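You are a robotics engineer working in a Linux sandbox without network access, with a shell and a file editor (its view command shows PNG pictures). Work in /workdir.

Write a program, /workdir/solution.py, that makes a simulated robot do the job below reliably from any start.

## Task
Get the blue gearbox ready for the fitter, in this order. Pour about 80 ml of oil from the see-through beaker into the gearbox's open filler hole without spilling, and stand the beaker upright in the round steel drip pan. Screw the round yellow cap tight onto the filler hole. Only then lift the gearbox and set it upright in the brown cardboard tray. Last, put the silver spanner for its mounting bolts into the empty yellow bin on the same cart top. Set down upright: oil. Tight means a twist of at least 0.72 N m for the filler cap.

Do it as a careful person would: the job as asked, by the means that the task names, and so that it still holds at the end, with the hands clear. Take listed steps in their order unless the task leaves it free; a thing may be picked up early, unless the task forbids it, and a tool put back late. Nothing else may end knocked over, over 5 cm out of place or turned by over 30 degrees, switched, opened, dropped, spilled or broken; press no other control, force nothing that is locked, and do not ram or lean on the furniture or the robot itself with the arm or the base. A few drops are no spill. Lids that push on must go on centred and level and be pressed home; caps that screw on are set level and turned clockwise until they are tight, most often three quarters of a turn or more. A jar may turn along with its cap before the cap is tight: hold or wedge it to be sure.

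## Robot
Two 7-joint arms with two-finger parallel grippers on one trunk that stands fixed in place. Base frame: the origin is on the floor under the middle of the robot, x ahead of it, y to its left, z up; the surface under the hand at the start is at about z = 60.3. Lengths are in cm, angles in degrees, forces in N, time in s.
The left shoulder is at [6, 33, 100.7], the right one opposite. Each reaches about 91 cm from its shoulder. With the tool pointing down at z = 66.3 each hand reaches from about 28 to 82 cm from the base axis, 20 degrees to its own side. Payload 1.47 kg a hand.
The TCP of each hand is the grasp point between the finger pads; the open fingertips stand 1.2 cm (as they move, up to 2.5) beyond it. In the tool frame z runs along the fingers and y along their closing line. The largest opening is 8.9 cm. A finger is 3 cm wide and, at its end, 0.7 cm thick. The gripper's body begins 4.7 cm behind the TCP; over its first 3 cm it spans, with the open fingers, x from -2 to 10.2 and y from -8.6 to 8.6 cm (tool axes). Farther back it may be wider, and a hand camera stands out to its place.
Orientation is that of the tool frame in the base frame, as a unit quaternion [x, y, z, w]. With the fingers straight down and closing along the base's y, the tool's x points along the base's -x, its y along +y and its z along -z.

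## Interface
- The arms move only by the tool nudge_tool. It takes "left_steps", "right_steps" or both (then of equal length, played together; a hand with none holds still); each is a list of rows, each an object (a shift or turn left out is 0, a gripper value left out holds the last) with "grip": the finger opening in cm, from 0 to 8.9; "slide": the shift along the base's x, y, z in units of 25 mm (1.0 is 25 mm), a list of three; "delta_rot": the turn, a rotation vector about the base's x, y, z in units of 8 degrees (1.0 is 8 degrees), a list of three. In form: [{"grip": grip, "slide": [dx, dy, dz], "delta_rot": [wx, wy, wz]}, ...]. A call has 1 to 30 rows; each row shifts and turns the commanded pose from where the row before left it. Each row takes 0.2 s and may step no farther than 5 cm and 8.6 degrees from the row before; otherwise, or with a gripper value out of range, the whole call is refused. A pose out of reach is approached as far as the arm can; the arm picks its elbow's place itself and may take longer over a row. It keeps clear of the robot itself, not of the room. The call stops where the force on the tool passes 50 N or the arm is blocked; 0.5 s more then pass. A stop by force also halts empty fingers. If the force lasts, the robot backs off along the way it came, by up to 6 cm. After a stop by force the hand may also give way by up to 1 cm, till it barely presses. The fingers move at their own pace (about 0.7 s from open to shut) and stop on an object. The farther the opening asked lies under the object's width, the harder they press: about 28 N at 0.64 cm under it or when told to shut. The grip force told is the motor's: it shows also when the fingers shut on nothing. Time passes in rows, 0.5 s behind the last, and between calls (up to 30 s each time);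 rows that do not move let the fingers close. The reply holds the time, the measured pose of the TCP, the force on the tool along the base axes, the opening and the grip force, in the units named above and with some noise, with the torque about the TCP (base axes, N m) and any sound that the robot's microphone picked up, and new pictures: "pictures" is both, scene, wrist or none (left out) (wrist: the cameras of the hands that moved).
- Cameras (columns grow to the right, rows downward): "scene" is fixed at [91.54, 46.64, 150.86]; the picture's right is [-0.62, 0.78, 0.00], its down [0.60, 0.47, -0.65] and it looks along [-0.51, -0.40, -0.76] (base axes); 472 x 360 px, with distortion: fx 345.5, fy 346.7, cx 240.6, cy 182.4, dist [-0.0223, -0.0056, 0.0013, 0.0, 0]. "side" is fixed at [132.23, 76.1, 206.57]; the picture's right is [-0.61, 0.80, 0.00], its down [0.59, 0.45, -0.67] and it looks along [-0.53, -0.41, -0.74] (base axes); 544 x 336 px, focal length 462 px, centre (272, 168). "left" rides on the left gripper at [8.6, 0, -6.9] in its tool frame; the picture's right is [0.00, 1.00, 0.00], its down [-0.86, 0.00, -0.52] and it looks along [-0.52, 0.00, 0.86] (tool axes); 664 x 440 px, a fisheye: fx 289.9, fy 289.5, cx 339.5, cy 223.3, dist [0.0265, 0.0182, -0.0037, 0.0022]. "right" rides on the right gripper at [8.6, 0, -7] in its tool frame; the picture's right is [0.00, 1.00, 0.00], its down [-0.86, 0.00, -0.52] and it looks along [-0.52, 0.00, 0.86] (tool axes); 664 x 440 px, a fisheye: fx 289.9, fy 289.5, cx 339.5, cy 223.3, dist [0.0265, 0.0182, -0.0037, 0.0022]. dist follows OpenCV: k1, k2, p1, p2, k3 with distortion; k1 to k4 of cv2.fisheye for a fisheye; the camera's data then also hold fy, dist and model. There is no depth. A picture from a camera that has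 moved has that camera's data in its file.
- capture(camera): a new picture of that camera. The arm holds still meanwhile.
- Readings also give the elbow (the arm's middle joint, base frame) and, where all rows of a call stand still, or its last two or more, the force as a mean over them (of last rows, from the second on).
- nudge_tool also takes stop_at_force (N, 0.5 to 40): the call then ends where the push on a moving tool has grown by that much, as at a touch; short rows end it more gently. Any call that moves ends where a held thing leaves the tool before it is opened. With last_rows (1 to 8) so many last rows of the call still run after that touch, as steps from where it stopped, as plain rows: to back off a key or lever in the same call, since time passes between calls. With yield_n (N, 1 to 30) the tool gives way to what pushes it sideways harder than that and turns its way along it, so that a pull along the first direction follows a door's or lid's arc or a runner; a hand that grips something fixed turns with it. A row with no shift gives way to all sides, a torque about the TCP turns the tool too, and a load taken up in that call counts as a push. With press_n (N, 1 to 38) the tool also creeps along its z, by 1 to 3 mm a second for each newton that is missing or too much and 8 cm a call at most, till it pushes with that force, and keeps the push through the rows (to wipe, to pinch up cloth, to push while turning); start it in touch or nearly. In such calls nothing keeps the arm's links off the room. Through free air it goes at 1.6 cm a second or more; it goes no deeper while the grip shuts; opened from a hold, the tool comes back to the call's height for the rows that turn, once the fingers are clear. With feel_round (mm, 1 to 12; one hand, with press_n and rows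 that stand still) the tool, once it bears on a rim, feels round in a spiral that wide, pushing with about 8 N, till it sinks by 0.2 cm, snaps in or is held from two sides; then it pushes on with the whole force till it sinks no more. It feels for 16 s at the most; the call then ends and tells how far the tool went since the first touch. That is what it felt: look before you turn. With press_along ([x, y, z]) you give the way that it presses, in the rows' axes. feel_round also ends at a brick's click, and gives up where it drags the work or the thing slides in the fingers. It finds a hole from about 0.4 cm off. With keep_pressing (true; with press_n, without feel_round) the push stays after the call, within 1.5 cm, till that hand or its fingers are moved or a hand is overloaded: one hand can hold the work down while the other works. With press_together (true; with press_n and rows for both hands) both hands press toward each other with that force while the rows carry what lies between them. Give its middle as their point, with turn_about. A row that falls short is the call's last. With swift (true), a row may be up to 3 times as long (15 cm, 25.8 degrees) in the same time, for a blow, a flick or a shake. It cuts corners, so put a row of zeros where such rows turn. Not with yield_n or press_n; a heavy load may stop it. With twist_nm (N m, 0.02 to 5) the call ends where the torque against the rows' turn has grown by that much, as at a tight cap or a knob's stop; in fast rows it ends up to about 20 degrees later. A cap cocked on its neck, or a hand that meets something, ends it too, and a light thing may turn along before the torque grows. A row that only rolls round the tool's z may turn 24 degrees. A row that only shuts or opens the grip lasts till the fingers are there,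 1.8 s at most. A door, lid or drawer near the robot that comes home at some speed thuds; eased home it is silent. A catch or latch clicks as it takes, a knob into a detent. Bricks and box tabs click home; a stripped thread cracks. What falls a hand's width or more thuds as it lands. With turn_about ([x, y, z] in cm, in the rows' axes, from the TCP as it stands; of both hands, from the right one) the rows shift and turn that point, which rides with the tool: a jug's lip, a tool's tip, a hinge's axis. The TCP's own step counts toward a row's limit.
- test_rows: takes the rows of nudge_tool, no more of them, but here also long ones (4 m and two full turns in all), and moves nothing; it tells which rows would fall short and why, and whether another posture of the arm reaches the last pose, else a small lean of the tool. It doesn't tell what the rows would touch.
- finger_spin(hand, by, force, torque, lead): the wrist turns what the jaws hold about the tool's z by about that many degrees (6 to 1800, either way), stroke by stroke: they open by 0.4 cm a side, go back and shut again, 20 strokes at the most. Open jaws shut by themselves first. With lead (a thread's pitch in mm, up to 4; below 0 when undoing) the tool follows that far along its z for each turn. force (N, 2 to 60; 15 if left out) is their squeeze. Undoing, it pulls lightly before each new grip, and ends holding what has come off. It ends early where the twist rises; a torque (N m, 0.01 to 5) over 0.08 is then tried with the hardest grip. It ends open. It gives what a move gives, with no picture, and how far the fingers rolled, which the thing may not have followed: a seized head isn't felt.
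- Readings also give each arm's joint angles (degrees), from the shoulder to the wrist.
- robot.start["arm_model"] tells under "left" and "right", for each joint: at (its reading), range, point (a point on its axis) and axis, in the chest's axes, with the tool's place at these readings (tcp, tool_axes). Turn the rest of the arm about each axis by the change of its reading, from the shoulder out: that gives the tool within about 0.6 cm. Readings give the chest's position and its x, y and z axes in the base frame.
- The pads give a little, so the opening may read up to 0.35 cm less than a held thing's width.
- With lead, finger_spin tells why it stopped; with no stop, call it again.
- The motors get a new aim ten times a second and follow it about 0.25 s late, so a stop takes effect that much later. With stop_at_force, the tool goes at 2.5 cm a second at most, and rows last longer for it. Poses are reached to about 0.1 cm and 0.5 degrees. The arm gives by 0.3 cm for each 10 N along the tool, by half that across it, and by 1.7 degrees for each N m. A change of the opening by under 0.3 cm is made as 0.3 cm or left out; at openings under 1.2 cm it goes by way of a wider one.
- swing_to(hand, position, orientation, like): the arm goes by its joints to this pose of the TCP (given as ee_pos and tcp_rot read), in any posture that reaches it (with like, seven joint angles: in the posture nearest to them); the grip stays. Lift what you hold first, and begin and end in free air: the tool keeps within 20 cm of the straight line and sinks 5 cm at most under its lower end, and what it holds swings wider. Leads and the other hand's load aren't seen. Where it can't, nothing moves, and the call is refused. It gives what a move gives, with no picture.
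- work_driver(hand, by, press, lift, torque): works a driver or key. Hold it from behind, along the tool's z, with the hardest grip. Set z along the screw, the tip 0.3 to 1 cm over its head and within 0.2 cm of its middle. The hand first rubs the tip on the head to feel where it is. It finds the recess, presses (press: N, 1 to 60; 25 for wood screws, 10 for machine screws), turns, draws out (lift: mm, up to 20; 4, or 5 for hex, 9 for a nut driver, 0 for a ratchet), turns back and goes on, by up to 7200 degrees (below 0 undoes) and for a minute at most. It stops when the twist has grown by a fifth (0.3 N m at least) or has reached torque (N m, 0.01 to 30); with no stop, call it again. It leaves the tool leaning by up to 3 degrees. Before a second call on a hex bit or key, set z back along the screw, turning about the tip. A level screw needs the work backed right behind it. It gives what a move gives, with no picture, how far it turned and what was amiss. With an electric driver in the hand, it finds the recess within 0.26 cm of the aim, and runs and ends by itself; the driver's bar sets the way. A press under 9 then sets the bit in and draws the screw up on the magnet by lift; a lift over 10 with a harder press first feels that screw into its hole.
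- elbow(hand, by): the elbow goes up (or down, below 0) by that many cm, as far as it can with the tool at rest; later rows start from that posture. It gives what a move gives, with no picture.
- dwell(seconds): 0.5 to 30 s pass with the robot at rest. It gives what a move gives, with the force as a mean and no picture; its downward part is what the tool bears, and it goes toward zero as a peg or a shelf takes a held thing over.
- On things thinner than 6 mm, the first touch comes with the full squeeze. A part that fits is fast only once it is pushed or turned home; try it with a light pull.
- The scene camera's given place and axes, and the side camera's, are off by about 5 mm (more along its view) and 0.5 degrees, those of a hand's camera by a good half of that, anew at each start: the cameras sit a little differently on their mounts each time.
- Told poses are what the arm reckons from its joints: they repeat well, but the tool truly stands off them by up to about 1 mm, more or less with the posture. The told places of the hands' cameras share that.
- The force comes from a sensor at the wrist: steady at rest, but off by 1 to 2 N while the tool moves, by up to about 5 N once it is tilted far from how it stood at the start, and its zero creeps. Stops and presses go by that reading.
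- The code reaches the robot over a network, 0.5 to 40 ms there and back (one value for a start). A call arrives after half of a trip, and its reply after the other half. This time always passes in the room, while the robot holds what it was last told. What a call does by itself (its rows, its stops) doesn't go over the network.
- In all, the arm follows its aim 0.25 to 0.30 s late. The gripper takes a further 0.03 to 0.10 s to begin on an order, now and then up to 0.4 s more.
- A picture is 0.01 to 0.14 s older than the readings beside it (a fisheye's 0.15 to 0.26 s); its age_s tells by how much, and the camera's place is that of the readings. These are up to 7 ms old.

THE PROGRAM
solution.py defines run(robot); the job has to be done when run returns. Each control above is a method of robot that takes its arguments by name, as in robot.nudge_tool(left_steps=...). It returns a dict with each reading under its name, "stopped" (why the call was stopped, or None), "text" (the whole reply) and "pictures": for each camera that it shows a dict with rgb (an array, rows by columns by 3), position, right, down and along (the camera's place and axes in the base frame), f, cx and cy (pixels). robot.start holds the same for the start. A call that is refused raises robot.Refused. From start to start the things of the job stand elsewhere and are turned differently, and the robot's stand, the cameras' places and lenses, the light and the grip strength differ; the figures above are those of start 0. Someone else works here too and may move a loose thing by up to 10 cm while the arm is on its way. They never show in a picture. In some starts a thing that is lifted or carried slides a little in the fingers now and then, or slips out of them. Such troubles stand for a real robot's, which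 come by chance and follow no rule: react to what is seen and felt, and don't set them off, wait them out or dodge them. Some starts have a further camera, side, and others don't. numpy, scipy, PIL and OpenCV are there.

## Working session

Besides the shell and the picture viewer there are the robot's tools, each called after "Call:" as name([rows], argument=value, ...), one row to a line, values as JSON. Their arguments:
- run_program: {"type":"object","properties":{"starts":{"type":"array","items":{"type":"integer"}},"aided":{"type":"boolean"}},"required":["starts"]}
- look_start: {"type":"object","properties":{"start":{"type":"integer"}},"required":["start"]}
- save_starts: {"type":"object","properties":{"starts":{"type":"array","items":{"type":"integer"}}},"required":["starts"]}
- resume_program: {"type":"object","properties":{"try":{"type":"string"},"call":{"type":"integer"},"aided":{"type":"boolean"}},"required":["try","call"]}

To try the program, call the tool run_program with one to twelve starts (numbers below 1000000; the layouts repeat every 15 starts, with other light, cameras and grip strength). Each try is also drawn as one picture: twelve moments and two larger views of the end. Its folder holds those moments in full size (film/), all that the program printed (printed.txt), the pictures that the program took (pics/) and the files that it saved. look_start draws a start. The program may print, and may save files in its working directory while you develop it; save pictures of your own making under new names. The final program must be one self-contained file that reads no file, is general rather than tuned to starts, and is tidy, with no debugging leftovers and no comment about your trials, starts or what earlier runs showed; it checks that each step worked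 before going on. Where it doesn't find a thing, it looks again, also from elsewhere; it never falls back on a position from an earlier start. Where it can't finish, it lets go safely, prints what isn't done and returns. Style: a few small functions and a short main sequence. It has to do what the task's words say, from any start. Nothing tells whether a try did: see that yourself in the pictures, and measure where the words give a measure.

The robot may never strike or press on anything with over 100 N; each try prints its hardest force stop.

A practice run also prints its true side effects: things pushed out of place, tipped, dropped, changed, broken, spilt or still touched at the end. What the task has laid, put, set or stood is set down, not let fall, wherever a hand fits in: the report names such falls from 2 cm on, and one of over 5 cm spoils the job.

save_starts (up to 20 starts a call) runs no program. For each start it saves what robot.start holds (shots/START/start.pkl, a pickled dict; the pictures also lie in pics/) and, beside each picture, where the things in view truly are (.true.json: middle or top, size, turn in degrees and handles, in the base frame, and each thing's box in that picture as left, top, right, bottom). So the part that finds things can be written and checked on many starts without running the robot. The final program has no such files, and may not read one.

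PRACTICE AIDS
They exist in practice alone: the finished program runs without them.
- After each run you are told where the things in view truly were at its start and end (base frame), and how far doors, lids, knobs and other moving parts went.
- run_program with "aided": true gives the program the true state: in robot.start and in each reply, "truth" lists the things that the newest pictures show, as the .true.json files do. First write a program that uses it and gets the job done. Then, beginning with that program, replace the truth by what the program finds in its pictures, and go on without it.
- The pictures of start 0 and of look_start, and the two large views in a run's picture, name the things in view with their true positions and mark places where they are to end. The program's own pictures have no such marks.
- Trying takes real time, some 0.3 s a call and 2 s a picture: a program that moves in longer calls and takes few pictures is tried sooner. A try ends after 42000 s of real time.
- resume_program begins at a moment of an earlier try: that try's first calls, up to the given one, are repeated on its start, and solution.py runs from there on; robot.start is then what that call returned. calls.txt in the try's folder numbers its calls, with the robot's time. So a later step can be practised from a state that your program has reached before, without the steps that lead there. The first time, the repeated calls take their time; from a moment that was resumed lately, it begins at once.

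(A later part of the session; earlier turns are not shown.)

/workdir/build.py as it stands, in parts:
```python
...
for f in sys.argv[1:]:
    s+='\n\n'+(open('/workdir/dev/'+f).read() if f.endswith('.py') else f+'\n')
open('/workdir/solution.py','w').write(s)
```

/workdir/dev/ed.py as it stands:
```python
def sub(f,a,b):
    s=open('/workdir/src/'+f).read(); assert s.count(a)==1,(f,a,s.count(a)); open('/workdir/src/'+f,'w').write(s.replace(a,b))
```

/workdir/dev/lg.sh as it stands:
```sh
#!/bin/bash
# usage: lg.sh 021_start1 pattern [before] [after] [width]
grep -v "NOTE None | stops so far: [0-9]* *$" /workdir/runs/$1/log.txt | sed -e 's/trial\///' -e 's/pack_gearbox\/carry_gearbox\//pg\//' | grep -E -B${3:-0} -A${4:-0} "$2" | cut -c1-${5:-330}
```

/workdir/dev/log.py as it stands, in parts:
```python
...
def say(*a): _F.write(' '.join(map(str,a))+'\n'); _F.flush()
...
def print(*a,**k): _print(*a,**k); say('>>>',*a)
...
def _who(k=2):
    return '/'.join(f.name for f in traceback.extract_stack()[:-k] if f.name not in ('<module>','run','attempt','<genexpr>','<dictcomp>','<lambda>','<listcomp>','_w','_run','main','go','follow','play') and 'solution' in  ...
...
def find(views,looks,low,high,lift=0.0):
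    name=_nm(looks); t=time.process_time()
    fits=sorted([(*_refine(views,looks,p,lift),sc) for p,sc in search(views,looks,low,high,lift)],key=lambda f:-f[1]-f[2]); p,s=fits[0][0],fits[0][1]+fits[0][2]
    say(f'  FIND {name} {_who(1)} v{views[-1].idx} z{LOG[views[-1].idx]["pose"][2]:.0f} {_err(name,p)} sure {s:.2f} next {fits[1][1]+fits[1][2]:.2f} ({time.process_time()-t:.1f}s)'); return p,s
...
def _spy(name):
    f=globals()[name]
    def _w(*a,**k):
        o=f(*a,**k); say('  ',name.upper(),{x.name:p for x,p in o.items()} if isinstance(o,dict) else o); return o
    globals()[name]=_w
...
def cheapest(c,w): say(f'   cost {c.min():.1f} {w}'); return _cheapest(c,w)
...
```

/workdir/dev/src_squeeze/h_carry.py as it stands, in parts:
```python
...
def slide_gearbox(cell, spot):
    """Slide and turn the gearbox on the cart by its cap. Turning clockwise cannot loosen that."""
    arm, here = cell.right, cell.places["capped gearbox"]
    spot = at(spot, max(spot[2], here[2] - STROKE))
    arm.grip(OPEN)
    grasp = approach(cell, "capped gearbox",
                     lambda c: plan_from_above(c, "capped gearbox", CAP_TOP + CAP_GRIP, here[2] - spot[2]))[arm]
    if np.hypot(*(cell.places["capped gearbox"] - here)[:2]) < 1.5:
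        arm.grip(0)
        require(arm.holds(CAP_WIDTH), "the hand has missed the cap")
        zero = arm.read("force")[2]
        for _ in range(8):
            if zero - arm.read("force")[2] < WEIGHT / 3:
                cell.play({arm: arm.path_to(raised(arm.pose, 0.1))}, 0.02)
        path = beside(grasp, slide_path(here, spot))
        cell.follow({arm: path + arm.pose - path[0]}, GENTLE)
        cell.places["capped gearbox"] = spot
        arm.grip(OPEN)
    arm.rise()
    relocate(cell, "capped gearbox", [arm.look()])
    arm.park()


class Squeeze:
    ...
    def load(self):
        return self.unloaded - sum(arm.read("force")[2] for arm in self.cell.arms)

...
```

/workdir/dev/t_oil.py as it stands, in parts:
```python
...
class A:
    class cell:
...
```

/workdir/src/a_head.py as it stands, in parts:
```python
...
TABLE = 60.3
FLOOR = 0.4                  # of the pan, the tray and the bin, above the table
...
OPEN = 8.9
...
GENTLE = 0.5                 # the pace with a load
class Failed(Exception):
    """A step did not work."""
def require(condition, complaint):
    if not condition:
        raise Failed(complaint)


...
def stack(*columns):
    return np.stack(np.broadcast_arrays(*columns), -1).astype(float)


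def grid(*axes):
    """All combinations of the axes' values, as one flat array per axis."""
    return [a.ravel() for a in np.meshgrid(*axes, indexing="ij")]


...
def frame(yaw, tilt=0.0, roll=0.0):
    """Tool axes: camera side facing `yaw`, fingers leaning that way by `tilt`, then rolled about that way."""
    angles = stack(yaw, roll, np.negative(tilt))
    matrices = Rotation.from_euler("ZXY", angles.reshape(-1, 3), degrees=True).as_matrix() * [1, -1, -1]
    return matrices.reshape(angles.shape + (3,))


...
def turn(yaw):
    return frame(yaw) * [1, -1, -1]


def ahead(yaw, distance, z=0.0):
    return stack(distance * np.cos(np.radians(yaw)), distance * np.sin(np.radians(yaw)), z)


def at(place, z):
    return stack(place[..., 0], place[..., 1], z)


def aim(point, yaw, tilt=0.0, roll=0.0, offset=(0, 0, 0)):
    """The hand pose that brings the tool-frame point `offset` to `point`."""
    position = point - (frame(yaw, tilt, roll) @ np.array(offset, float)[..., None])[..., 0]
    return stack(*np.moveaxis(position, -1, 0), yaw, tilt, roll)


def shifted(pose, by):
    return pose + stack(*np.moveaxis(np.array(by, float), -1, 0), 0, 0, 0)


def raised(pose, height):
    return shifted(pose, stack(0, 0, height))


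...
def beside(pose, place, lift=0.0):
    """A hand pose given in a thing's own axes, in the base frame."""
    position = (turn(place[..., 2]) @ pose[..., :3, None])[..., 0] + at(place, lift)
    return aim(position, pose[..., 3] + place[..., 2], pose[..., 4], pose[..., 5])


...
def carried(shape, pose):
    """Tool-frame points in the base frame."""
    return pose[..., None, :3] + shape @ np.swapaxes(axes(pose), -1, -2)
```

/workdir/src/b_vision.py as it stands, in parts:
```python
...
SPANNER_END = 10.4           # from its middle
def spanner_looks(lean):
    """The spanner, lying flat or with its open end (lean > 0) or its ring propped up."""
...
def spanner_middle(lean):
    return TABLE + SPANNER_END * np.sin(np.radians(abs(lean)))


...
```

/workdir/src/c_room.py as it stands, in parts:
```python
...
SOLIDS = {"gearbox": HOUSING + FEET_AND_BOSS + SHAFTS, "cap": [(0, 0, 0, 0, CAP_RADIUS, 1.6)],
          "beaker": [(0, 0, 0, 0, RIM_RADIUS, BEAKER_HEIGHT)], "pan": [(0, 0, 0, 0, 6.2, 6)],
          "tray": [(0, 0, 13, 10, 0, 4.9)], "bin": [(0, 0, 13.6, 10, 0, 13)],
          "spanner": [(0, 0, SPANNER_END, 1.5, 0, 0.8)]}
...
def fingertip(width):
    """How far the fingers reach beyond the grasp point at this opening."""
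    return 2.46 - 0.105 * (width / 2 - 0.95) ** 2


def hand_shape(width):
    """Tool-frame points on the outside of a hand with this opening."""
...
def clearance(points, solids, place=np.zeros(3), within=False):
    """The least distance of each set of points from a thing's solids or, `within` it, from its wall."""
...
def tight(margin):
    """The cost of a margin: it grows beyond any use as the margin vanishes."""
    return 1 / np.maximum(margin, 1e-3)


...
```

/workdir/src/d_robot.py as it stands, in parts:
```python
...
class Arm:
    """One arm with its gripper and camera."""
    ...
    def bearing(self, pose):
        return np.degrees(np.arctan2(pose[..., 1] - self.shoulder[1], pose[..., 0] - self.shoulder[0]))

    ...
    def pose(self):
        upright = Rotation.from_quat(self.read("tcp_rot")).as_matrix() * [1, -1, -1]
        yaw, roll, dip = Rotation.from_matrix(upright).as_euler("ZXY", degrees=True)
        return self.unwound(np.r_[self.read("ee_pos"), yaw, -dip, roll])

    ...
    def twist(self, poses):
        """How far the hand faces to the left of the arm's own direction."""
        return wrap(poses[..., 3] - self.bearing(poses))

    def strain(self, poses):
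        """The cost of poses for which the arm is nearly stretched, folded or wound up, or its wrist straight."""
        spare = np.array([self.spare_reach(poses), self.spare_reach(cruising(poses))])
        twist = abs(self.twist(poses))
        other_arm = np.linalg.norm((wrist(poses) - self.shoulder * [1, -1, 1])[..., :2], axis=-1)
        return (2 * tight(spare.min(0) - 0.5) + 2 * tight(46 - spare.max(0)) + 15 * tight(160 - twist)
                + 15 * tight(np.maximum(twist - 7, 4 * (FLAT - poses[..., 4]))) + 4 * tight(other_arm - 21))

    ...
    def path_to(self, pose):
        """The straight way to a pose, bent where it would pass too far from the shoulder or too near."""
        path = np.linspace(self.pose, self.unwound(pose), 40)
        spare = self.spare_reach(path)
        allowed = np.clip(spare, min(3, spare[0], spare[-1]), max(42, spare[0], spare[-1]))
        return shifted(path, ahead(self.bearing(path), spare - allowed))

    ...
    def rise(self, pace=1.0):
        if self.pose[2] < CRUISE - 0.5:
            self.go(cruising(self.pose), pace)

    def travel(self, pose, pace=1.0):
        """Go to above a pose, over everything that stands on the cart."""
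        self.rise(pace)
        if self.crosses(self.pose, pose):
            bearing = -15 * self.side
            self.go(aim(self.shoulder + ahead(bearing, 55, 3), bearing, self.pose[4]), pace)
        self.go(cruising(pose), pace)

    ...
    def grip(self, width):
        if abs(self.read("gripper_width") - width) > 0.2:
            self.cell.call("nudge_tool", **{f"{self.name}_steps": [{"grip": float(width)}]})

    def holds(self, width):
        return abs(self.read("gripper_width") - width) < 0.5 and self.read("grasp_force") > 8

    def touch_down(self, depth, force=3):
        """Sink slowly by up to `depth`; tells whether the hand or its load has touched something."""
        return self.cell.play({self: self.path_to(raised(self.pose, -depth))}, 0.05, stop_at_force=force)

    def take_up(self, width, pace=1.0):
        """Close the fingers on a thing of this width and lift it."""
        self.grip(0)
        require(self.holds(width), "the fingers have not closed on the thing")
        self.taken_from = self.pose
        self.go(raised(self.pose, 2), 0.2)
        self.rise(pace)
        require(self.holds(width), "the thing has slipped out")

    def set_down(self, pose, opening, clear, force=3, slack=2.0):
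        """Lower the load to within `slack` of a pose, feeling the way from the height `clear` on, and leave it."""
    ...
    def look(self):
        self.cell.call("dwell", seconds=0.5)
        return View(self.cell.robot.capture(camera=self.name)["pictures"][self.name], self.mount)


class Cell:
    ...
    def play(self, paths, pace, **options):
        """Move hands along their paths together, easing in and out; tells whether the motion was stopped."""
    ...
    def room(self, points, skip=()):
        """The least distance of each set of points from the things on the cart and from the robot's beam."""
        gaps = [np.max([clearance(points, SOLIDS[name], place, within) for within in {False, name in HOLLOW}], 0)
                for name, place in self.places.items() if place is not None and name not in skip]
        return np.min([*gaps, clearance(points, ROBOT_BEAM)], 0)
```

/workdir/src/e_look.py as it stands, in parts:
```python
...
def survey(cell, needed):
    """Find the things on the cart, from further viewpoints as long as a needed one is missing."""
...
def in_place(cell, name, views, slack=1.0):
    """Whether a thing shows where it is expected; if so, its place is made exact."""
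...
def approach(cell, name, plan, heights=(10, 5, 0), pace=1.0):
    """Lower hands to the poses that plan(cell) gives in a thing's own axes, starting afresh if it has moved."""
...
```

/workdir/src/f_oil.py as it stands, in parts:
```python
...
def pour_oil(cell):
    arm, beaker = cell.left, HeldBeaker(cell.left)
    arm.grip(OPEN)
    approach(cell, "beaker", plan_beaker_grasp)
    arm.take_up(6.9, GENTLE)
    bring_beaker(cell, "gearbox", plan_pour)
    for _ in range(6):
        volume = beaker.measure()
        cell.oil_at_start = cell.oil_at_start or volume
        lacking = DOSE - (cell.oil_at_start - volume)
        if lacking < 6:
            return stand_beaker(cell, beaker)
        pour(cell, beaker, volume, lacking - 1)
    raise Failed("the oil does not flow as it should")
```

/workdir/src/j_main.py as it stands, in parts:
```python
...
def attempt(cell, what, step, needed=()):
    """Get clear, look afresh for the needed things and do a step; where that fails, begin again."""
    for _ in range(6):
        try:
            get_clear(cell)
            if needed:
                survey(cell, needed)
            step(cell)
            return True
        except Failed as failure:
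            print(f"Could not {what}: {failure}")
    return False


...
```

```bash
cd /workdir && for s in 025_start0 025_start6 025_start11 021_start0 021_start6 021_start9 021_start10; do echo "== $s"; dev/lg.sh $s "held thing left" 4 0 250 | grep -v "FIT\|cost" | sed -e 's/stow_spanner\/move_spanner\///' -e 's/NOTE stopped in/NOTE/' -e 's/ q\[.*//' | cut -c1-150; done
```

```text
== 025_start0
   NOTE row 8 (left hand): the force on the tool changed by as much as was asked; the commanded pose now lies on the row's line, as far along as the t
#78 t146 r1 stow_spanner/move_spanner  | L1 [43.3 22.9 62.8 -84.5 0.0 0.2] F[0.2 0.0 0.1] T[0.0 0.03 0.0] w4.04 g0.2
#79 t147 r2 take_up/grip  | L1 [43.3 22.9 62.8 -84.5 0.3 -0.2] F[-0.2 0.3 1.2] T[-0.32 -0.01 -0.01] w1.36 g27.6
#80 t148 r2 take_up  | L4 [43.2 22.8 64.8 -84.5 0.3 -0.2] F[0.2 -0.1 0.0] T[0.02 0.04 0.0] w0.0 g21.0
   NOTE row 4 (left hand): the held thing left the tool; the commanded pose is now the measured one | stopped in row 4 (left hand): the held thing lef
>>> Could not put the spanner into the bin: a move was stopped: stopped in row 4 (left hand): the held thing left the tool; the commanded pose is now 
--
   NOTE row 8 (left hand): the force on the tool changed by as much as was asked; the commanded pose now lies on the row's line, as far along as the t
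#118 t222 r1 stow_spanner/move_spanner  | L1 [43.4 22.9 62.8 -84.2 0.3 -0.2] F[0.3 0.1 0.2] T[-0.02 0.05 0.01] w4.0 g0.1
#119 t223 r2 take_up/grip  | L1 [43.4 22.9 62.8 -84.2 0.3 -0.2] F[0.3 -0.4 0.0] T[0.02 0.05 0.01] w1.36 g27.8
#120 t224 r3 take_up  | L4 [43.4 22.9 64.8 -84.2 0.3 -0.2] F[0.3 0.1 0.0] T[-0.02 0.04 0.0] w0.0 g21.6
   NOTE row 4 (left hand): the held thing left the tool; the commanded pose is now the measured one | stopped in row 4 (left hand): the held thing lef
>>> Could not put the spanner into the bin: a move was stopped: stopped in row 4 (left hand): the held thing left the tool; the commanded pose is now 
--
#158 t298 r1 stow_spanner/move_spanner  | L1 [43.5 22.7 62.8 -84.3 -0.1 -0.6] F[0.1 0.1 0.4] T[-0.02 0.02 0.01] w3.96 g0.2
#159 t299 r2 take_up/grip  | L1 [43.5 22.7 62.8 -84.3 -0.3 -0.4] F[0.1 -0.5 0.4] T[-0.02 0.01 0.0] w1.36 g28.0
#160 t301 r2 take_up  | L4 [43.5 22.7 64.8 -84.3 -0.1 -0.6] F[0.3 0.1 -0.9] T[-0.01 0.05 0.0] w1.36 g28.1
#161 t303 r4 take_up/rise  | L8 [43.6 22.7 86.3 -84.2 -0.1 -0.2] F[0.3 -0.1 0.1] T[0.01 0.04 0.0] w0.0 g22.6
   NOTE row 8 (left hand): the held thing left the tool; the commanded pose is now the measured one | heard: thud stopped in row 8 (left hand): the he
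>>> Could not put the spanner into the bin: a move was stopped: stopped in row 8 (left hand): the held thing left the tool; the commanded pose is now 
== 025_start6
#36 t71 r1 stow_spanner/move_spanner  | L1 [52.5 13.4 62.8 -84.7 0.0 0.2] F[-0.2 -0.2 0.1] T[0.02 -0.03 0.01] w3.96 g0.1
#37 t72 r2 take_up/grip  | L1 [52.5 13.3 62.8 -84.7 0.0 0.2] F[-1.1 0.3 3.1] T[0.28 0.03 0.08] w1.36 g27.9
#38 t74 r2 take_up  | L4 [52.6 13.4 64.8 -84.7 0.0 0.2] F[-0.2 -0.2 -1.2] T[0.02 -0.02 0.01] w1.36 g28.2
#39 t75 r3 take_up/rise  | L8 [52.4 13.4 79.6 -84.7 0.0 0.2] F[-0.3 -0.5 0.0] T[0.08 -0.03 0.0] w0.0 g22.8
   NOTE row 6 (left hand): the held thing left the tool; the commanded pose is now the measured one | stopped in row 6 (left hand): the held thing lef
>>> Could not put the spanner into the bin: a move was stopped: stopped in row 6 (left hand): the held thing left the tool; the commanded pose is now 
== 025_start11
#36 t72 r1 stow_spanner/move_spanner  | L1 [45.7 21.0 62.8 76.0 -0.2 -0.3] F[-0.2 0.1 0.1] T[-0.01 -0.02 -0.01] w4.01 g0.1
#37 t73 r2 take_up/grip  | L1 [45.7 21.0 62.8 75.9 -0.2 -0.3] F[-0.6 0.0 1.6] T[0.26 -0.11 -0.01] w1.37 g27.8
#38 t74 r2 take_up  | L4 [45.7 21.1 64.8 76.0 -0.2 -0.3] F[-0.1 0.2 -1.3] T[-0.03 -0.02 0.0] w1.37 g28.0
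#39 t76 r3 take_up/rise  | L8 [45.8 21.0 81.6 75.9 -0.2 -0.4] F[-0.2 0.0 0.2] T[-0.01 -0.04 0.0] w0.0 g22.6
   NOTE row 6 (left hand): the held thing left the tool; the commanded pose is now the measured one | stopped in row 6 (left hand): the held thing lef
>>> Could not put the spanner into the bin: a move was stopped: stopped in row 6 (left hand): the held thing left the tool; the commanded pose is now 
--
#78 t150 r2 take_up/grip  | L1 [46.3 21.1 62.9 75.8 -0.1 -0.3] F[-0.3 1.0 2.5] T[-0.16 -0.02 -0.07] w1.37 g27.4
#79 t151 r3 take_up  | L4 [46.2 21.1 64.8 75.9 -0.1 -0.3] F[0.0 0.4 -1.1] T[-0.07 -0.01 0.0] w1.37 g27.2
#80 t154 r4 take_up/rise  | L8 [46.2 21.1 86.3 75.9 0.2 -0.1] F[-0.1 0.4 -0.9] T[-0.06 -0.01 0.0] w1.37 g27.8
#81 t155 r3 travel  | L6 [61.0 24.4 86.3 79.0 -0.0 -5.8] F[-0.1 0.3 0.3] T[-0.05 -0.01 0.0] w0.0 g20.1
   NOTE row 5 (left hand): the held thing left the tool; the commanded pose is now the measured one | stopped in row 5 (left hand): the held thing lef
>>> Could not put the spanner into the bin: a move was stopped: stopped in row 5 (left hand): the held thing left the tool; the commanded pose is now 
== 021_start0
   NOTE row 8 (left hand): the force on the tool changed by as much as was asked; the commanded pose now lies on the row's line, as far along as the t
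#318 t519 r1 stow_spanner  | L1 [41.9 22.0 62.8 -89.6 0.1 0.1] F[0.4 0.3 -0.1] T[-0.05 0.06 0.0] w4.0 g0.1
#319 t520 r2 stow_spanner/take_up/grip  | L1 [41.9 22.1 62.8 -89.6 -0.3 -0.2] F[-0.2 0.8 0.9] T[-0.26 0.0 -0.02] w1.36 g27.9
#320 t522 r2 stow_spanner/take_up  | L4 [42.0 22.1 64.8 -89.6 -0.3 -0.2] F[0.3 0.3 -0.2] T[-0.05 0.04 0.0] w0.0 g22.1
   NOTE row 4 (left hand): the held thing left the tool; the commanded pose is now the measured one | stopped in row 4 (left hand): the held thing lef
>>> Could not put the spanner into the bin: a move was stopped: stopped in row 4 (left hand): the held thing left the tool; the commanded pose is now 
== 021_start6
== 021_start9
#258 t428 r2 stow_spanner/take_up/grip  | L1 [46.1 29.9 62.8 75.7 0.2 0.0] F[0.5 0.6 0.1] T[-0.09 0.05 0.0] w1.36 g28.3
#259 t429 r3 stow_spanner/take_up  | L4 [46.0 29.9 64.8 75.7 0.1 0.1] F[0.1 0.7 -1.0] T[-0.1 -0.01 0.0] w1.36 g27.2
#260 t432 r4 stow_spanner/take_up/rise  | L8 [46.0 29.9 86.3 75.7 0.1 0.1] F[0.1 0.6 -1.0] T[-0.09 0.0 0.01] w1.36 g28.1
#261 t434 r4 stow_spanner/travel  | L12 [67.3 25.0 86.3 28.5 0.0 0.1] F[0.4 0.3 0.6] T[-0.04 0.02 0.0] w0.0 g22.7
   NOTE row 9 (left hand): the held thing left the tool; the commanded pose is now the measured one | stopped in row 9 (left hand): the held thing lef
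>>> Could not put the spanner into the bin: a move was stopped: stopped in row 9 (left hand): the held thing left the tool; the commanded pose is now 
== 021_start10
#306 t544 r2 stow_spanner  | L1 [54.8 25.7 62.8 66.2 0.1 -0.2] F[-0.5 0.4 0.7] T[-0.05 -0.08 -0.01] w3.95 g0.1
#307 t545 r5 stow_spanner/take_up/grip  | L1 [54.8 25.7 62.8 66.1 0.1 -0.2] F[-0.3 0.1 0.5] T[0.0 -0.09 -0.02] w1.37 g24.6
#308 t546 r4 stow_spanner/take_up  | L4 [54.8 25.7 64.8 66.2 0.1 -0.2] F[-0.8 0.3 -0.6] T[-0.04 -0.12 -0.02] w1.37 g24.8
#309 t548 r5 stow_spanner/take_up/rise  | L8 [54.7 25.7 75.6 66.2 0.1 -0.2] F[-0.8 0.2 0.6] T[-0.02 -0.1 0.0] w0.0 g19.7
   NOTE row 5 (left hand): the held thing left the tool; the commanded pose is now the measured one | stopped in row 5 (left hand): the held thing lef
>>> Could not put the spanner into the bin: a move was stopped: stopped in row 5 (left hand): the held thing left the tool; the commanded pose is now 
```

```bash
cd /workdir && for s in 0 1 2 3 5 6 7 9 10 12 13 14; do echo "== $s $(grep -h "MEASURE\|FIND_HELD_CAP" runs/021_start$s/log.txt | tr -s ' ' | sed 's/MEASURE//; s/FIND_HELD_//' | tr '\n' ';' | cut -c1-260)"; done; grep -h "MEASURE" runs/018_start*/log.txt | head -40
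```

```text
== 0   194.8 rim [ 0.53 -0.07 2.75] pitch 0.4 true 0;  202.4 rim [ 0.89 -0.01 2.45] pitch 2.3 true 1; CAP [-0.06 -0.01 0.75];
== 1   170.1 rim [ 0.59 -0.03 2.82] pitch 0.1 true 0;  168.9 rim [ 0.6 -0.03 2.82] pitch 0.0 true 0; CAP [ 0.17 -0.05 0.59];
== 2   147.6 rim [ 0.49 -0.03 2.82] pitch 0.7 true 0;  149.0 rim [ 0.48 -0.03 2.83] pitch 0.5 true 0; CAP [-0.09 -0.03 0.57];
== 3   176.2 rim [0.58 0.05 2.77] pitch 0.4 true 1;  176.1 rim [0.55 0.07 2.76] pitch 0.2 true 0; CAP [-0.01 -0.02 0.59];
== 5   146.8 rim [ 0.5 -0.02 2.86] pitch -0.0 true 1;  146.9 rim [0.65 0.01 2.8 ] pitch -0.1 true 0; CAP [0.09 0.01 0.57];
== 6   206.0 rim [ 0.46 -0. 2.75] pitch 0.3 true 0;  209.4 rim [ 0.48 -0. 2.76] pitch 0.2 true 0; CAP [-0.14 -0.01 0.64];
== 7   146.5 rim [0.4 0.05 2.78] pitch 0.2 true 0;  145.2 rim [0.44 0.01 2.78] pitch 0.1 true 0; CAP [0.07 0.01 0.64];
== 9   162.1 rim [0.63 0.03 2.7 ] pitch 0.7 true 1;  163.4 rim [0.64 0.04 2.69] pitch 0.7 true 1; CAP [ 0.02 -0.01 0.6 ];
== 10   166.0 rim [ 0.91 -0.07 2.27] pitch 2.6 true 4;  167.2 rim [ 1.09 -0.13 2.31] pitch 3.1 true 4; CAP [ 0.08 -0.1 0.61];
== 12   162.0 rim [0.37 0.08 3.11] pitch 0.4 true 0;  168.6 rim [ 0.35 -0.03 2.84] pitch 0.2 true 1; CAP [ 0.1 -0.02 0.65];
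== 13   191.4 rim [ 0.59 -0.01 2.71] pitch 0.5 true 0;  191.1 rim [0.57 0.01 2.72] pitch 0.6 true 0; CAP [-0.05 0.04 0.62];
== 14   149.6 rim [ 0.49 -0.1 3. ] pitch 0.6 true 1;  157.6 rim [0.47 0.01 2.83] pitch 0.7 true 0; CAP [-0.1 0.05 0.64];
   MEASURE 195.4 rim [ 0.52 -0.09  2.81] pitch 0.3 true 0
   MEASURE 196.9 rim [ 0.51 -0.04  2.79] pitch 0.1 true 0
   MEASURE 164.9 rim [0.47 0.01 2.35] pitch 1.7 true 2
   MEASURE 165.4 rim [ 0.58 -0.07  1.81] pitch 2.5 true 3
   MEASURE 159.9 rim [0.39 0.07 3.09] pitch 0.7 true 0
   MEASURE 168.1 rim [ 0.49 -0.05  2.83] pitch 0.5 true 0
   MEASURE 146.7 rim [ 0.39 -0.07  2.74] pitch 0.1 true 0
   MEASURE 148.1 rim [ 0.48 -0.02  2.74] pitch 0.3 true 1
   MEASURE 174.3 rim [ 0.49 -0.05  2.7 ] pitch 0.3 true 1
   MEASURE 176.3 rim [0.55 0.04 2.74] pitch 0.4 true 1
   MEASURE 145.9 rim [ 0.47 -0.05  2.89] pitch 0.8 true 1
   MEASURE 147.5 rim [ 0.62 -0.06  2.86] pitch 0.7 true 1
   MEASURE 208.8 rim [ 0.61 -0.02  2.79] pitch 0.4 true 0
   MEASURE 208.1 rim [0.63 0.03 2.8 ] pitch 0.3 true 1
   MEASURE 146.8 rim [ 0.5 -0.   2.8] pitch 0.3 true 0
   MEASURE 147.4 rim [ 0.47 -0.06  2.74] pitch -0.0 true 1
```

```bash
cd /workdir && for s in 0 1 2 4 5 6 7 8 9 11 13; do echo "== $s"; grep -h "FIND spanner.*find_spanner" runs/025_start$s/log.txt | awk '{for(i=1;i<=NF;i++) if($i=="sure") s=$(i+1); e=$0; sub(/.*err/,"",e); sub(/sure.*/,"",e); gsub(/ +/," ",e); k=(NR-1)%5; l=l " " s; if(k==0||s>b){b=s;be=e;bk=k}; if(k==4){print $4, l, "best", bk, be; l=""}}' | head -4; done; cat > /tmp/m.py <<'EOF'
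import pickle,cv2,numpy as np
ims=[]
for s in (6,13,11,5):
    L=pickle.load(open(f'/workdir/runs/025_start{s}/log.pkl','rb'))
    l=[x for x in L if 'find_spanner' in x['who']][-1]; print(s,l['raw']['spanner'])
    ims.append(l['pic']['rgb'][...,::-1])
cv2.imwrite('/workdir/v/a.png',np.vstack([np.hstack(ims[:2]),np.hstack(ims[2:])]))
EOF
python3 /tmp/m.py
```

```text
== 0
v5  2.06 1.75 1.63 1.20 1.54 best 0  [-0.09 0.56 0.68] 
v15  2.07 1.76 1.66 1.14 1.55 best 0  [-0.09 0.54 0.69] 
v25  2.04 1.75 1.64 1.48 1.52 best 0  [-0.18 0.52 -0.13] 
v35  2.09 1.72 1.63 1.42 1.57 best 0  [-0.12 0.58 -0.01] 
== 1
v5  2.09 1.76 1.63 1.40 1.56 best 0  [ 0.04 -0.02 0.25] 
v15  2.13 1.70 1.73 1.28 1.59 best 0  [ 0.03 -0. 0.12] 
v21  2.12 1.67 1.68 1.39 1.56 best 0  [0.05 0.01 0.1 ] 
v27  2.12 1.66 1.72 1.31 1.59 best 0  [ 0.06 -0. 0.11] 
== 2
v5  2.15 1.52 1.67 1.60 1.54 best 0  [-0.2 0.47 0.47] 
v15  2.19 1.55 1.70 1.46 1.63 best 0  [-0.17 0.46 0.21] 
v25  1.79 2.02 1.58 1.72 1.45 best 1  [-0.33 0.49 -1.23] 
v31  1.75 2.09 1.54 1.68 1.37 best 1  [-0.24 0.43 -0.75] 
== 4
v5  2.06 1.65 1.72 1.26 1.58 best 0  [0.23 0.2 0.3 ] 
v15  2.04 1.67 1.42 1.30 1.41 best 0  [0.2 0.13 0.13] 
v25  2.00 1.75 1.66 1.36 1.33 best 0  [ 0.36 0.1 -0.78] 
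== 5
v5  2.06 1.61 1.69 1.41 1.61 best 0  [-0.13 0.07 0.32] 
v15  2.11 1.65 1.71 1.51 1.59 best 0  [-0.15 0.03 0.81] 
v25  1.20 1.24 1.61 1.22 1.25 best 2  [-0.59 0.25 0.8 ] 
v31  1.33 1.41 1.71 1.15 1.21 best 2  [-0.46 0.15 1.04] 
== 6
v5  2.01 1.76 1.72 1.37 1.69 best 0  [ 0.03 -0.13 0.06] 
v15  1.99 1.75 1.69 1.36 1.68 best 0  [ 0.01 -0.2 0.01] 
v25  1.25 1.24 1.27 1.21 1.33 best 4  [14.39 7.35 19.12] 
v31  1.26 1.41 1.19 1.21 1.23 best 1  [15.14 11.63 1.89] 
== 7
v5  2.10 1.74 1.65 1.62 1.48 best 0  [ 0.18 0. -0.49] 
v15  2.10 1.53 1.72 1.45 1.55 best 0  [ 0.08 0.07 -0.43] 
v21  2.11 1.66 1.70 1.48 1.55 best 0  [ 0.09 0.07 -0.43] 
v27  2.10 1.66 1.66 1.51 1.62 best 0  [ 0.1 0.06 -0.49] 
== 8
v5  2.05 1.57 1.61 1.60 1.45 best 0  [0.3 0.08 0.22] 
v15  1.17 2.02 1.62 1.74 1.21 best 1  [0.22 0.07 0.15] 
v25  1.29 1.83 1.54 1.15 1.42 best 1  [0.27 0.12 0.18] 
v32  1.88 1.75 1.57 1.46 1.36 best 0  [0.42 0.24 0.08] 
== 9
v5  2.12 1.66 1.73 1.62 1.63 best 0  [ 0.02 0.1 -0.45] 
v15  2.14 1.79 1.71 1.70 1.59 best 0  [0.05 0.14 0.28] 
v21  2.15 1.76 1.69 1.67 1.60 best 0  [0.03 0.14 0.27] 
v27  2.14 1.77 1.71 1.68 1.63 best 0  [0.02 0.13 0.26] 
== 11
v5  2.12 1.66 1.69 1.46 1.62 best 0  [ 0.28 -0.05 -0.06] 
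v15  2.14 1.67 1.72 1.41 1.60 best 0  [ 0.26 0.04 -0.13] 
v25  2.15 1.63 1.79 1.56 1.66 best 0  [ 0.24 0. -0.01] 
v31  2.16 1.60 1.78 1.57 1.69 best 0  [ 0.24 0.02 -0.01] 
== 13
v5  2.08 1.69 1.69 1.60 1.54 best 0  [-0.14 -0.46 -0.34] 
v15  1.31 1.36 1.30 1.29 1.30 best 1  [ 5.64 -4.13 -161.9 ] 
v21  1.32 1.40 1.29 1.44 1.24 best 3  [ 5.23 -4.43 -158.47] 
v27  1.31 1.34 1.35 1.37 1.25 best 3  [ 5.24 -4.06 -158.65] 
6 {'name': 'spanner', 'centre': [68.8, 17.3, 61.9], 'size': [20.8, 3.2, 0.8], 'yaw': 86.0, 'tilt': 90, 'foot_top_z': [60.2, 63.6]}
13 {'name': 'spanner', 'centre': [49.4, 39.0, 61.2], 'size': [20.8, 3.2, 0.8], 'yaw': 78.0, 'tilt': 91, 'foot_top_z': [58.8, 63.5]}
11 {'name': 'spanner', 'centre': [62.9, 25.5, 60.6], 'size': [20.8, 3.2, 0.8], 'yaw': -94.0, 'tilt': 179, 'foot_top_z': [60.1, 61.1]}
5 {'name': 'spanner', 'centre': [63.9, 26.5, 64.8], 'size': [20.8, 3.2, 0.8], 'yaw': 169.0, 'tilt': 22, 'foot_top_z': [60.6, 69.1]}
```

View /workdir/v/a.png

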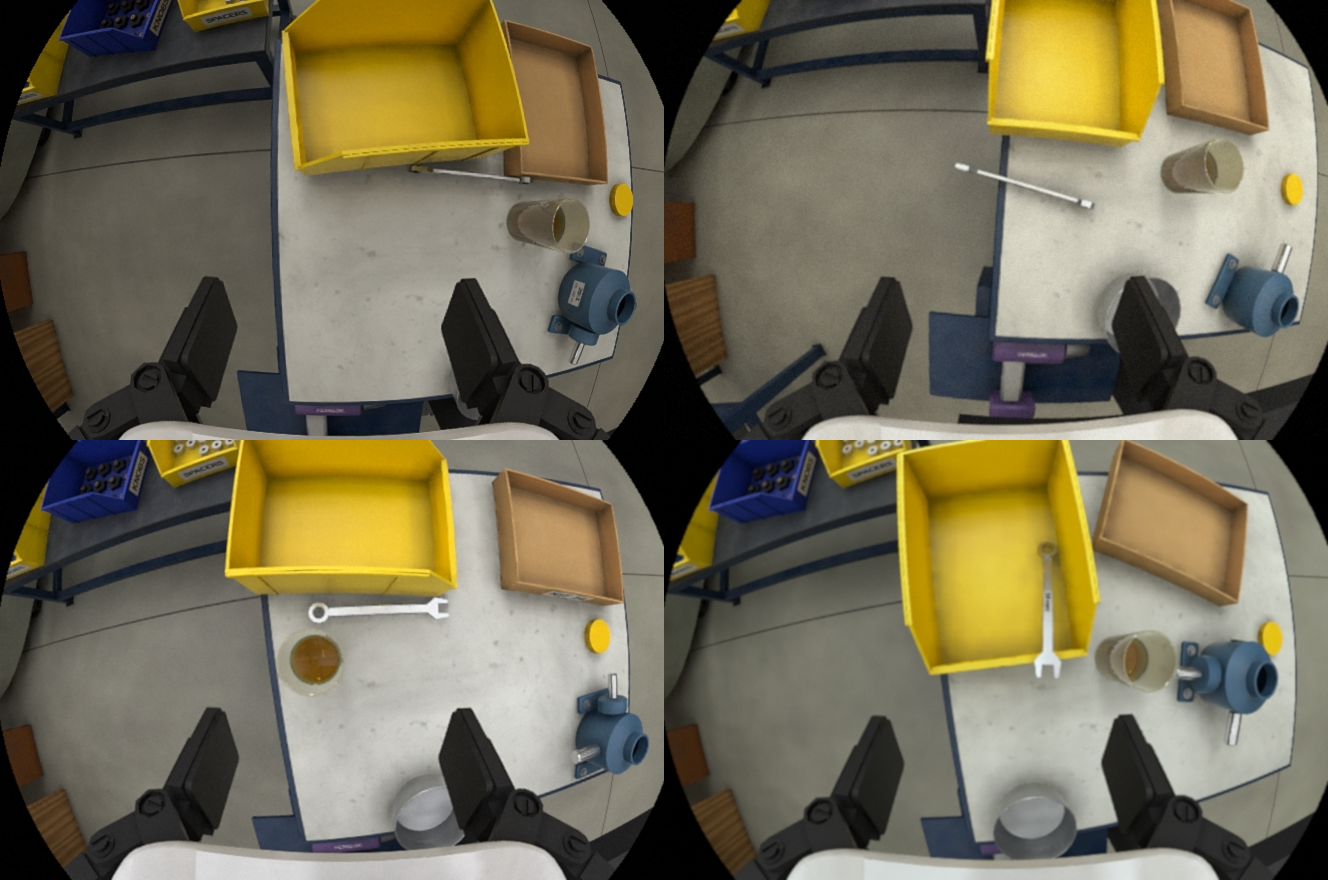

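```bash
cd /workdir && cat > src/i_spanner.py <<'EOF'


# ---------------------------------------------------------------- the spanner

SPANNER_WIDTH = 1.3
OVER_BIN = 15.5                      # the lift at which the spanner passes over the bin's wall


def find_spanner(cell):
    """Look down on the spanner's last place from two sides; gives its lean, for it may have fallen against a wall."""
    arm, last, views = cell.left, cell.places["spanner"], []
    for side in (-6, 6):
        arm.travel(aim(at(last, TABLE + 32) + turn(arm.bearing(last)) @ [-10, side, 0], arm.bearing(last), 28))
        arm.grip(OPEN)
        views.append(arm.look())
    arm.grip(4)
    fits = [(*find(views, spanner_looks(lean), last[:2] - 16, last[:2] + 16, FLOOR / 2), lean)
            for lean in (0, -23, 23, -34, 34)]
    place, sureness, lean = max(fits, key=lambda fit: fit[1])
    require(sureness > 1.55, "the spanner is out of sight")
    cell.looks["spanner"], cell.places["spanner"] = spanner_looks(lean), place
    return lean


def spanner_cost(cell, poses, shape=hand_shape(4)):
    return tight(cell.room(carried(shape, poses), skip=["spanner"])) + cell.left.strain(poses)


def plan_spanner(cell, lean):
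    """The cost of moving the spanner, the left hand's pose in its axes, and the pose for laying it in the bin."""
    ends, plans = stack(*grid([-SPANNER_END, SPANNER_END], [-1.6, 1.6], [0])), []
    for flip, tilt in zip(*grid([0, 180], [0, 12])):
        corner = (-1.5 if tilt else 0, 0, fingertip(4))
        grasp = aim(np.array([0, 0, spanner_middle(lean)]), flip, tilt + (-lean if flip else lean), 0, corner)
        x, y, yaw, roll = grid(np.arange(-4, 4.1), np.arange(-4, 4.1, 2), np.arange(0, 360, 15), [-24, -12, 0, 12, 24])
        pick = beside(grasp, cell.places["spanner"])
        drops = beside(aim(stack(x, y, TABLE + FLOOR), yaw, tilt, roll, corner), cell.places["bin"])
        cost = (spanner_cost(cell, pick) + tilt / 12 + abs(roll) / 40
                + spanner_cost(cell, drops, np.concatenate([hand_shape(4), ends @ frame(0, tilt) + corner]))
                + abs(cell.left.twist(drops) - cell.left.twist(pick)) / 150)
        plans.append((cost.min(), grasp, drops[cost.argmin()]))
    return min(plans, key=lambda plan: plan[0])


def move_spanner(cell, lean):
    def plan(cell):
        cost, grasp, _ = plan_spanner(cell, lean)
        require(cost < 20, "there is no room to move the spanner")
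        return {arm: grasp}

    arm = cell.left
    approach(cell, "spanner", plan, heights=(10, 4, 1))
    drop = plan_spanner(cell, lean)[2]
    arm.touch_down(1.6)
    arm.go(raised(arm.pose, 0.1), 0.1)
    try:
        arm.take_up(SPANNER_WIDTH)
        arm.go(raised(arm.pose, drop[2] + OVER_BIN - arm.pose[2]))
        arm.go(raised(drop, OVER_BIN))
        require(in_place(cell, "bin", [arm.look()], slack=2), "the bin has moved")
        require(arm.holds(SPANNER_WIDTH), "the spanner has slipped out")
        arm.set_down(drop, 3, clear=OVER_BIN, force=6)
    finally:
        if not arm.holds(SPANNER_WIDTH):
            cell.places["spanner"] = at(arm.pose, 0)


def way_into_the_open(cell):
    """The shift that takes the spanner clear of other things and toward the cart's middle."""
    place, shifts = cell.places["spanner"], ahead(np.arange(0, 360, 15), 10)
    points = at(place, TABLE) + ahead(place[2], np.linspace(-SPANNER_END, SPANNER_END, 5)) + shifts[:, None]
    off_middle = np.linalg.norm(place[:2] + shifts[:, :2] - (48, 10), axis=1)
    return shifts[(10 * tight(cell.room(points, skip=["spanner"])) + off_middle / 10).argmin()]


def drag_spanner(cell, lean, shift):
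    """Slide the spanner along under the fingertips."""
    def plan(cell):
        yaw, tilt = grid(np.arange(0, 360, 15), [-20, 20, 34])
        spot = stack(-SPANNER_END / 2 * np.sign(lean), 0, (TABLE + spanner_middle(lean)) / 2 + 0.6)
        presses = aim(spot, yaw, tilt, 0, stack(-1.5 * np.sign(tilt), 0, fingertip(0)))
        poses = beside(presses, cell.places["spanner"])
        cost = spanner_cost(cell, poses) + spanner_cost(cell, shifted(poses, shift))
        return {arm: presses[cheapest(cost / 2, "reach the spanner")]}

    arm = cell.left
    approach(cell, "spanner", plan, heights=(10, 3))
    arm.grip(0)
    require(arm.touch_down(4.5), "the fingers do not meet the spanner")
    cell.play({arm: arm.path_to(shifted(arm.pose, shift))}, 0.2, press_n=6, press_along=[0, 0, -1])
    cell.places["spanner"] = at(arm.pose, 0)


def stow_spanner(cell):
    if cell.places["spanner"] is None:
        survey(cell, ["spanner"])
    for _ in range(4):
        lean = find_spanner(cell)
        middle = at(cell.places["spanner"], TABLE)
        inside = clearance(middle[None], SOLIDS["bin"], cell.places["bin"]) < 0
        if inside and not lean:
            return
        if plan_spanner(cell, lean)[0] < 8:
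            move_spanner(cell, lean)
        else:
            drag_spanner(cell, lean, at(cell.places["bin"], TABLE) - middle if inside else way_into_the_open(cell))
    raise Failed("the spanner does not get into the bin")
EOF
python3 - <<'EOF'
import sys; sys.path.insert(0,'/workdir/dev')
from ed import sub
sub('d_robot.py','''    def take_up(self, width, pace=1.0):
        """Close the fingers on a thing of this width and lift it."""''','''    def take_up(self, width):
        """Close the fingers on a thing of this width and lift it off."""''')
sub('d_robot.py','''        self.rise(pace)
        require(self.holds(width), "the thing has slipped out")''','''        require(self.holds(width), "the thing has slipped out")''')
sub('f_oil.py','arm.take_up(6.9, GENTLE)','arm.take_up(6.9)')
sub('j_main.py','for _ in range(6):','for _ in range(8):')
EOF
cat > dev/x6.py <<'EOF'
_go=Arm.go; DROPS=[0]
def go(self,pose,pace=1.0):
    if _who(1).endswith('move_spanner') and DROPS[0]<1 and self.holds(1.3) and np.hypot(*(pose-self.pose)[:2])>8:
        DROPS[0]+=1; rng=np.random.default_rng(int(abs(self.pose[0])*1000))
        path=self.path_to(pose); b=self.cell.places['bin']
        gap=np.array([clearance(at(p,TABLE)[None],SOLIDS['bin'],b) for p in path])
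        k=abs(gap-rng.uniform(-3,6)).argmin()
        _go(self,path[max(k,1)]); self.grip(2); say('DROP at gap',gap[k]); raise Failed('dropped')
    _go(self,pose,pace)
Arm.go=go
_spy('way_into_the_open')
_drag=drag_spanner
def drag_spanner(c,lean,shift): print('drag',lean,shift,RAW['spanner']['centre'],RAW['spanner']['yaw'],RAW['spanner']['tilt']); _drag(c,lean,shift)
_fs=find_spanner
def find_spanner(c):
    try: return _fs(c)
    finally: t=RAW['spanner']; print(' at',t['centre'],t['yaw'],t['tilt'])
STEPS=STEPS[-1:]
EOF
python3 build.py log.py x6.py && python3 -c "import solution" && cat /tmp/carry.txt | cut -c1-260 | tail -n +17
```

```text
11 TRAY [ 36. -16.   2.] [ 70.  -7. -99.] c8.5 10s  | l 40,20,0 q[84 46 -23 97 -3 46 111] q4>61 lee51 dq5 t[46.  8. 21.] | r 0,-32,0 q[-16 60 41 97 -28 69 35] q4>83 lee54 dq3 t[37. 14. 15.]
12 hop  [ 42. -22. 179.] [ 57. -17. 270.] c12.0 12s  | l 90,40,0 q[53 65 -21 75 -95 -44 70] q4>75 lee50 dq3 t[42.  9. 18.] | r 90,-18,0 q[-23 29 22 145 41 12 47] q4>53 lee35 dq4 t[43.  5. 17.]
12 TRAY [ 57. -17. 270.] [ 79. -11. 270.] c13.1 7s  | l 40,55,0 q[25 65 26 98 5 -34 -31] q4>38 lee26 dq6 t[48. 13. 18.] | r 0,-32,12 q[-47 55 41 122 6 12 61] q4>51 lee37 dq7 t[44. 14. 16.]
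13 TRAY [  34.   -4. -112.] [  78.    9. -180.] c10.2 8s  | l 100,40,0 q[41 51 39 130 69 -64 -24] q4>50 lee31 dq9 t[45. 16. 16.] | r 90,-32,36 q[-47 76 54 126 -33 29 35] q4>64 lee34 dq4 t[43. 22. 16.]
14 hop  [  36.   -9. -127.] [ 51.  -4. -47.] c10.4 10s  | r 100,40,0 q[26 57 46 130 86 -76 -8] q4>130 lee19 dq3 t[26. 12. 10.] | l 90,-18,-36 q[12 80 48 67 -16 65 1] q4>67 lee38 dq3 t[37. 18. 10.]
14 TRAY [ 51.  -4. -47.] [ 74.   4. -87.] c7.7 8s  | l 0,40,0 q[-3 59 54 124 41 -38 -74] q4>61 lee48 dq7 t[45. 16. 19.] | r 0,-32,24 q[-33 68 47 102 -11 31 44] q4>79 lee44 dq3 t[40. 18. 15.]
```

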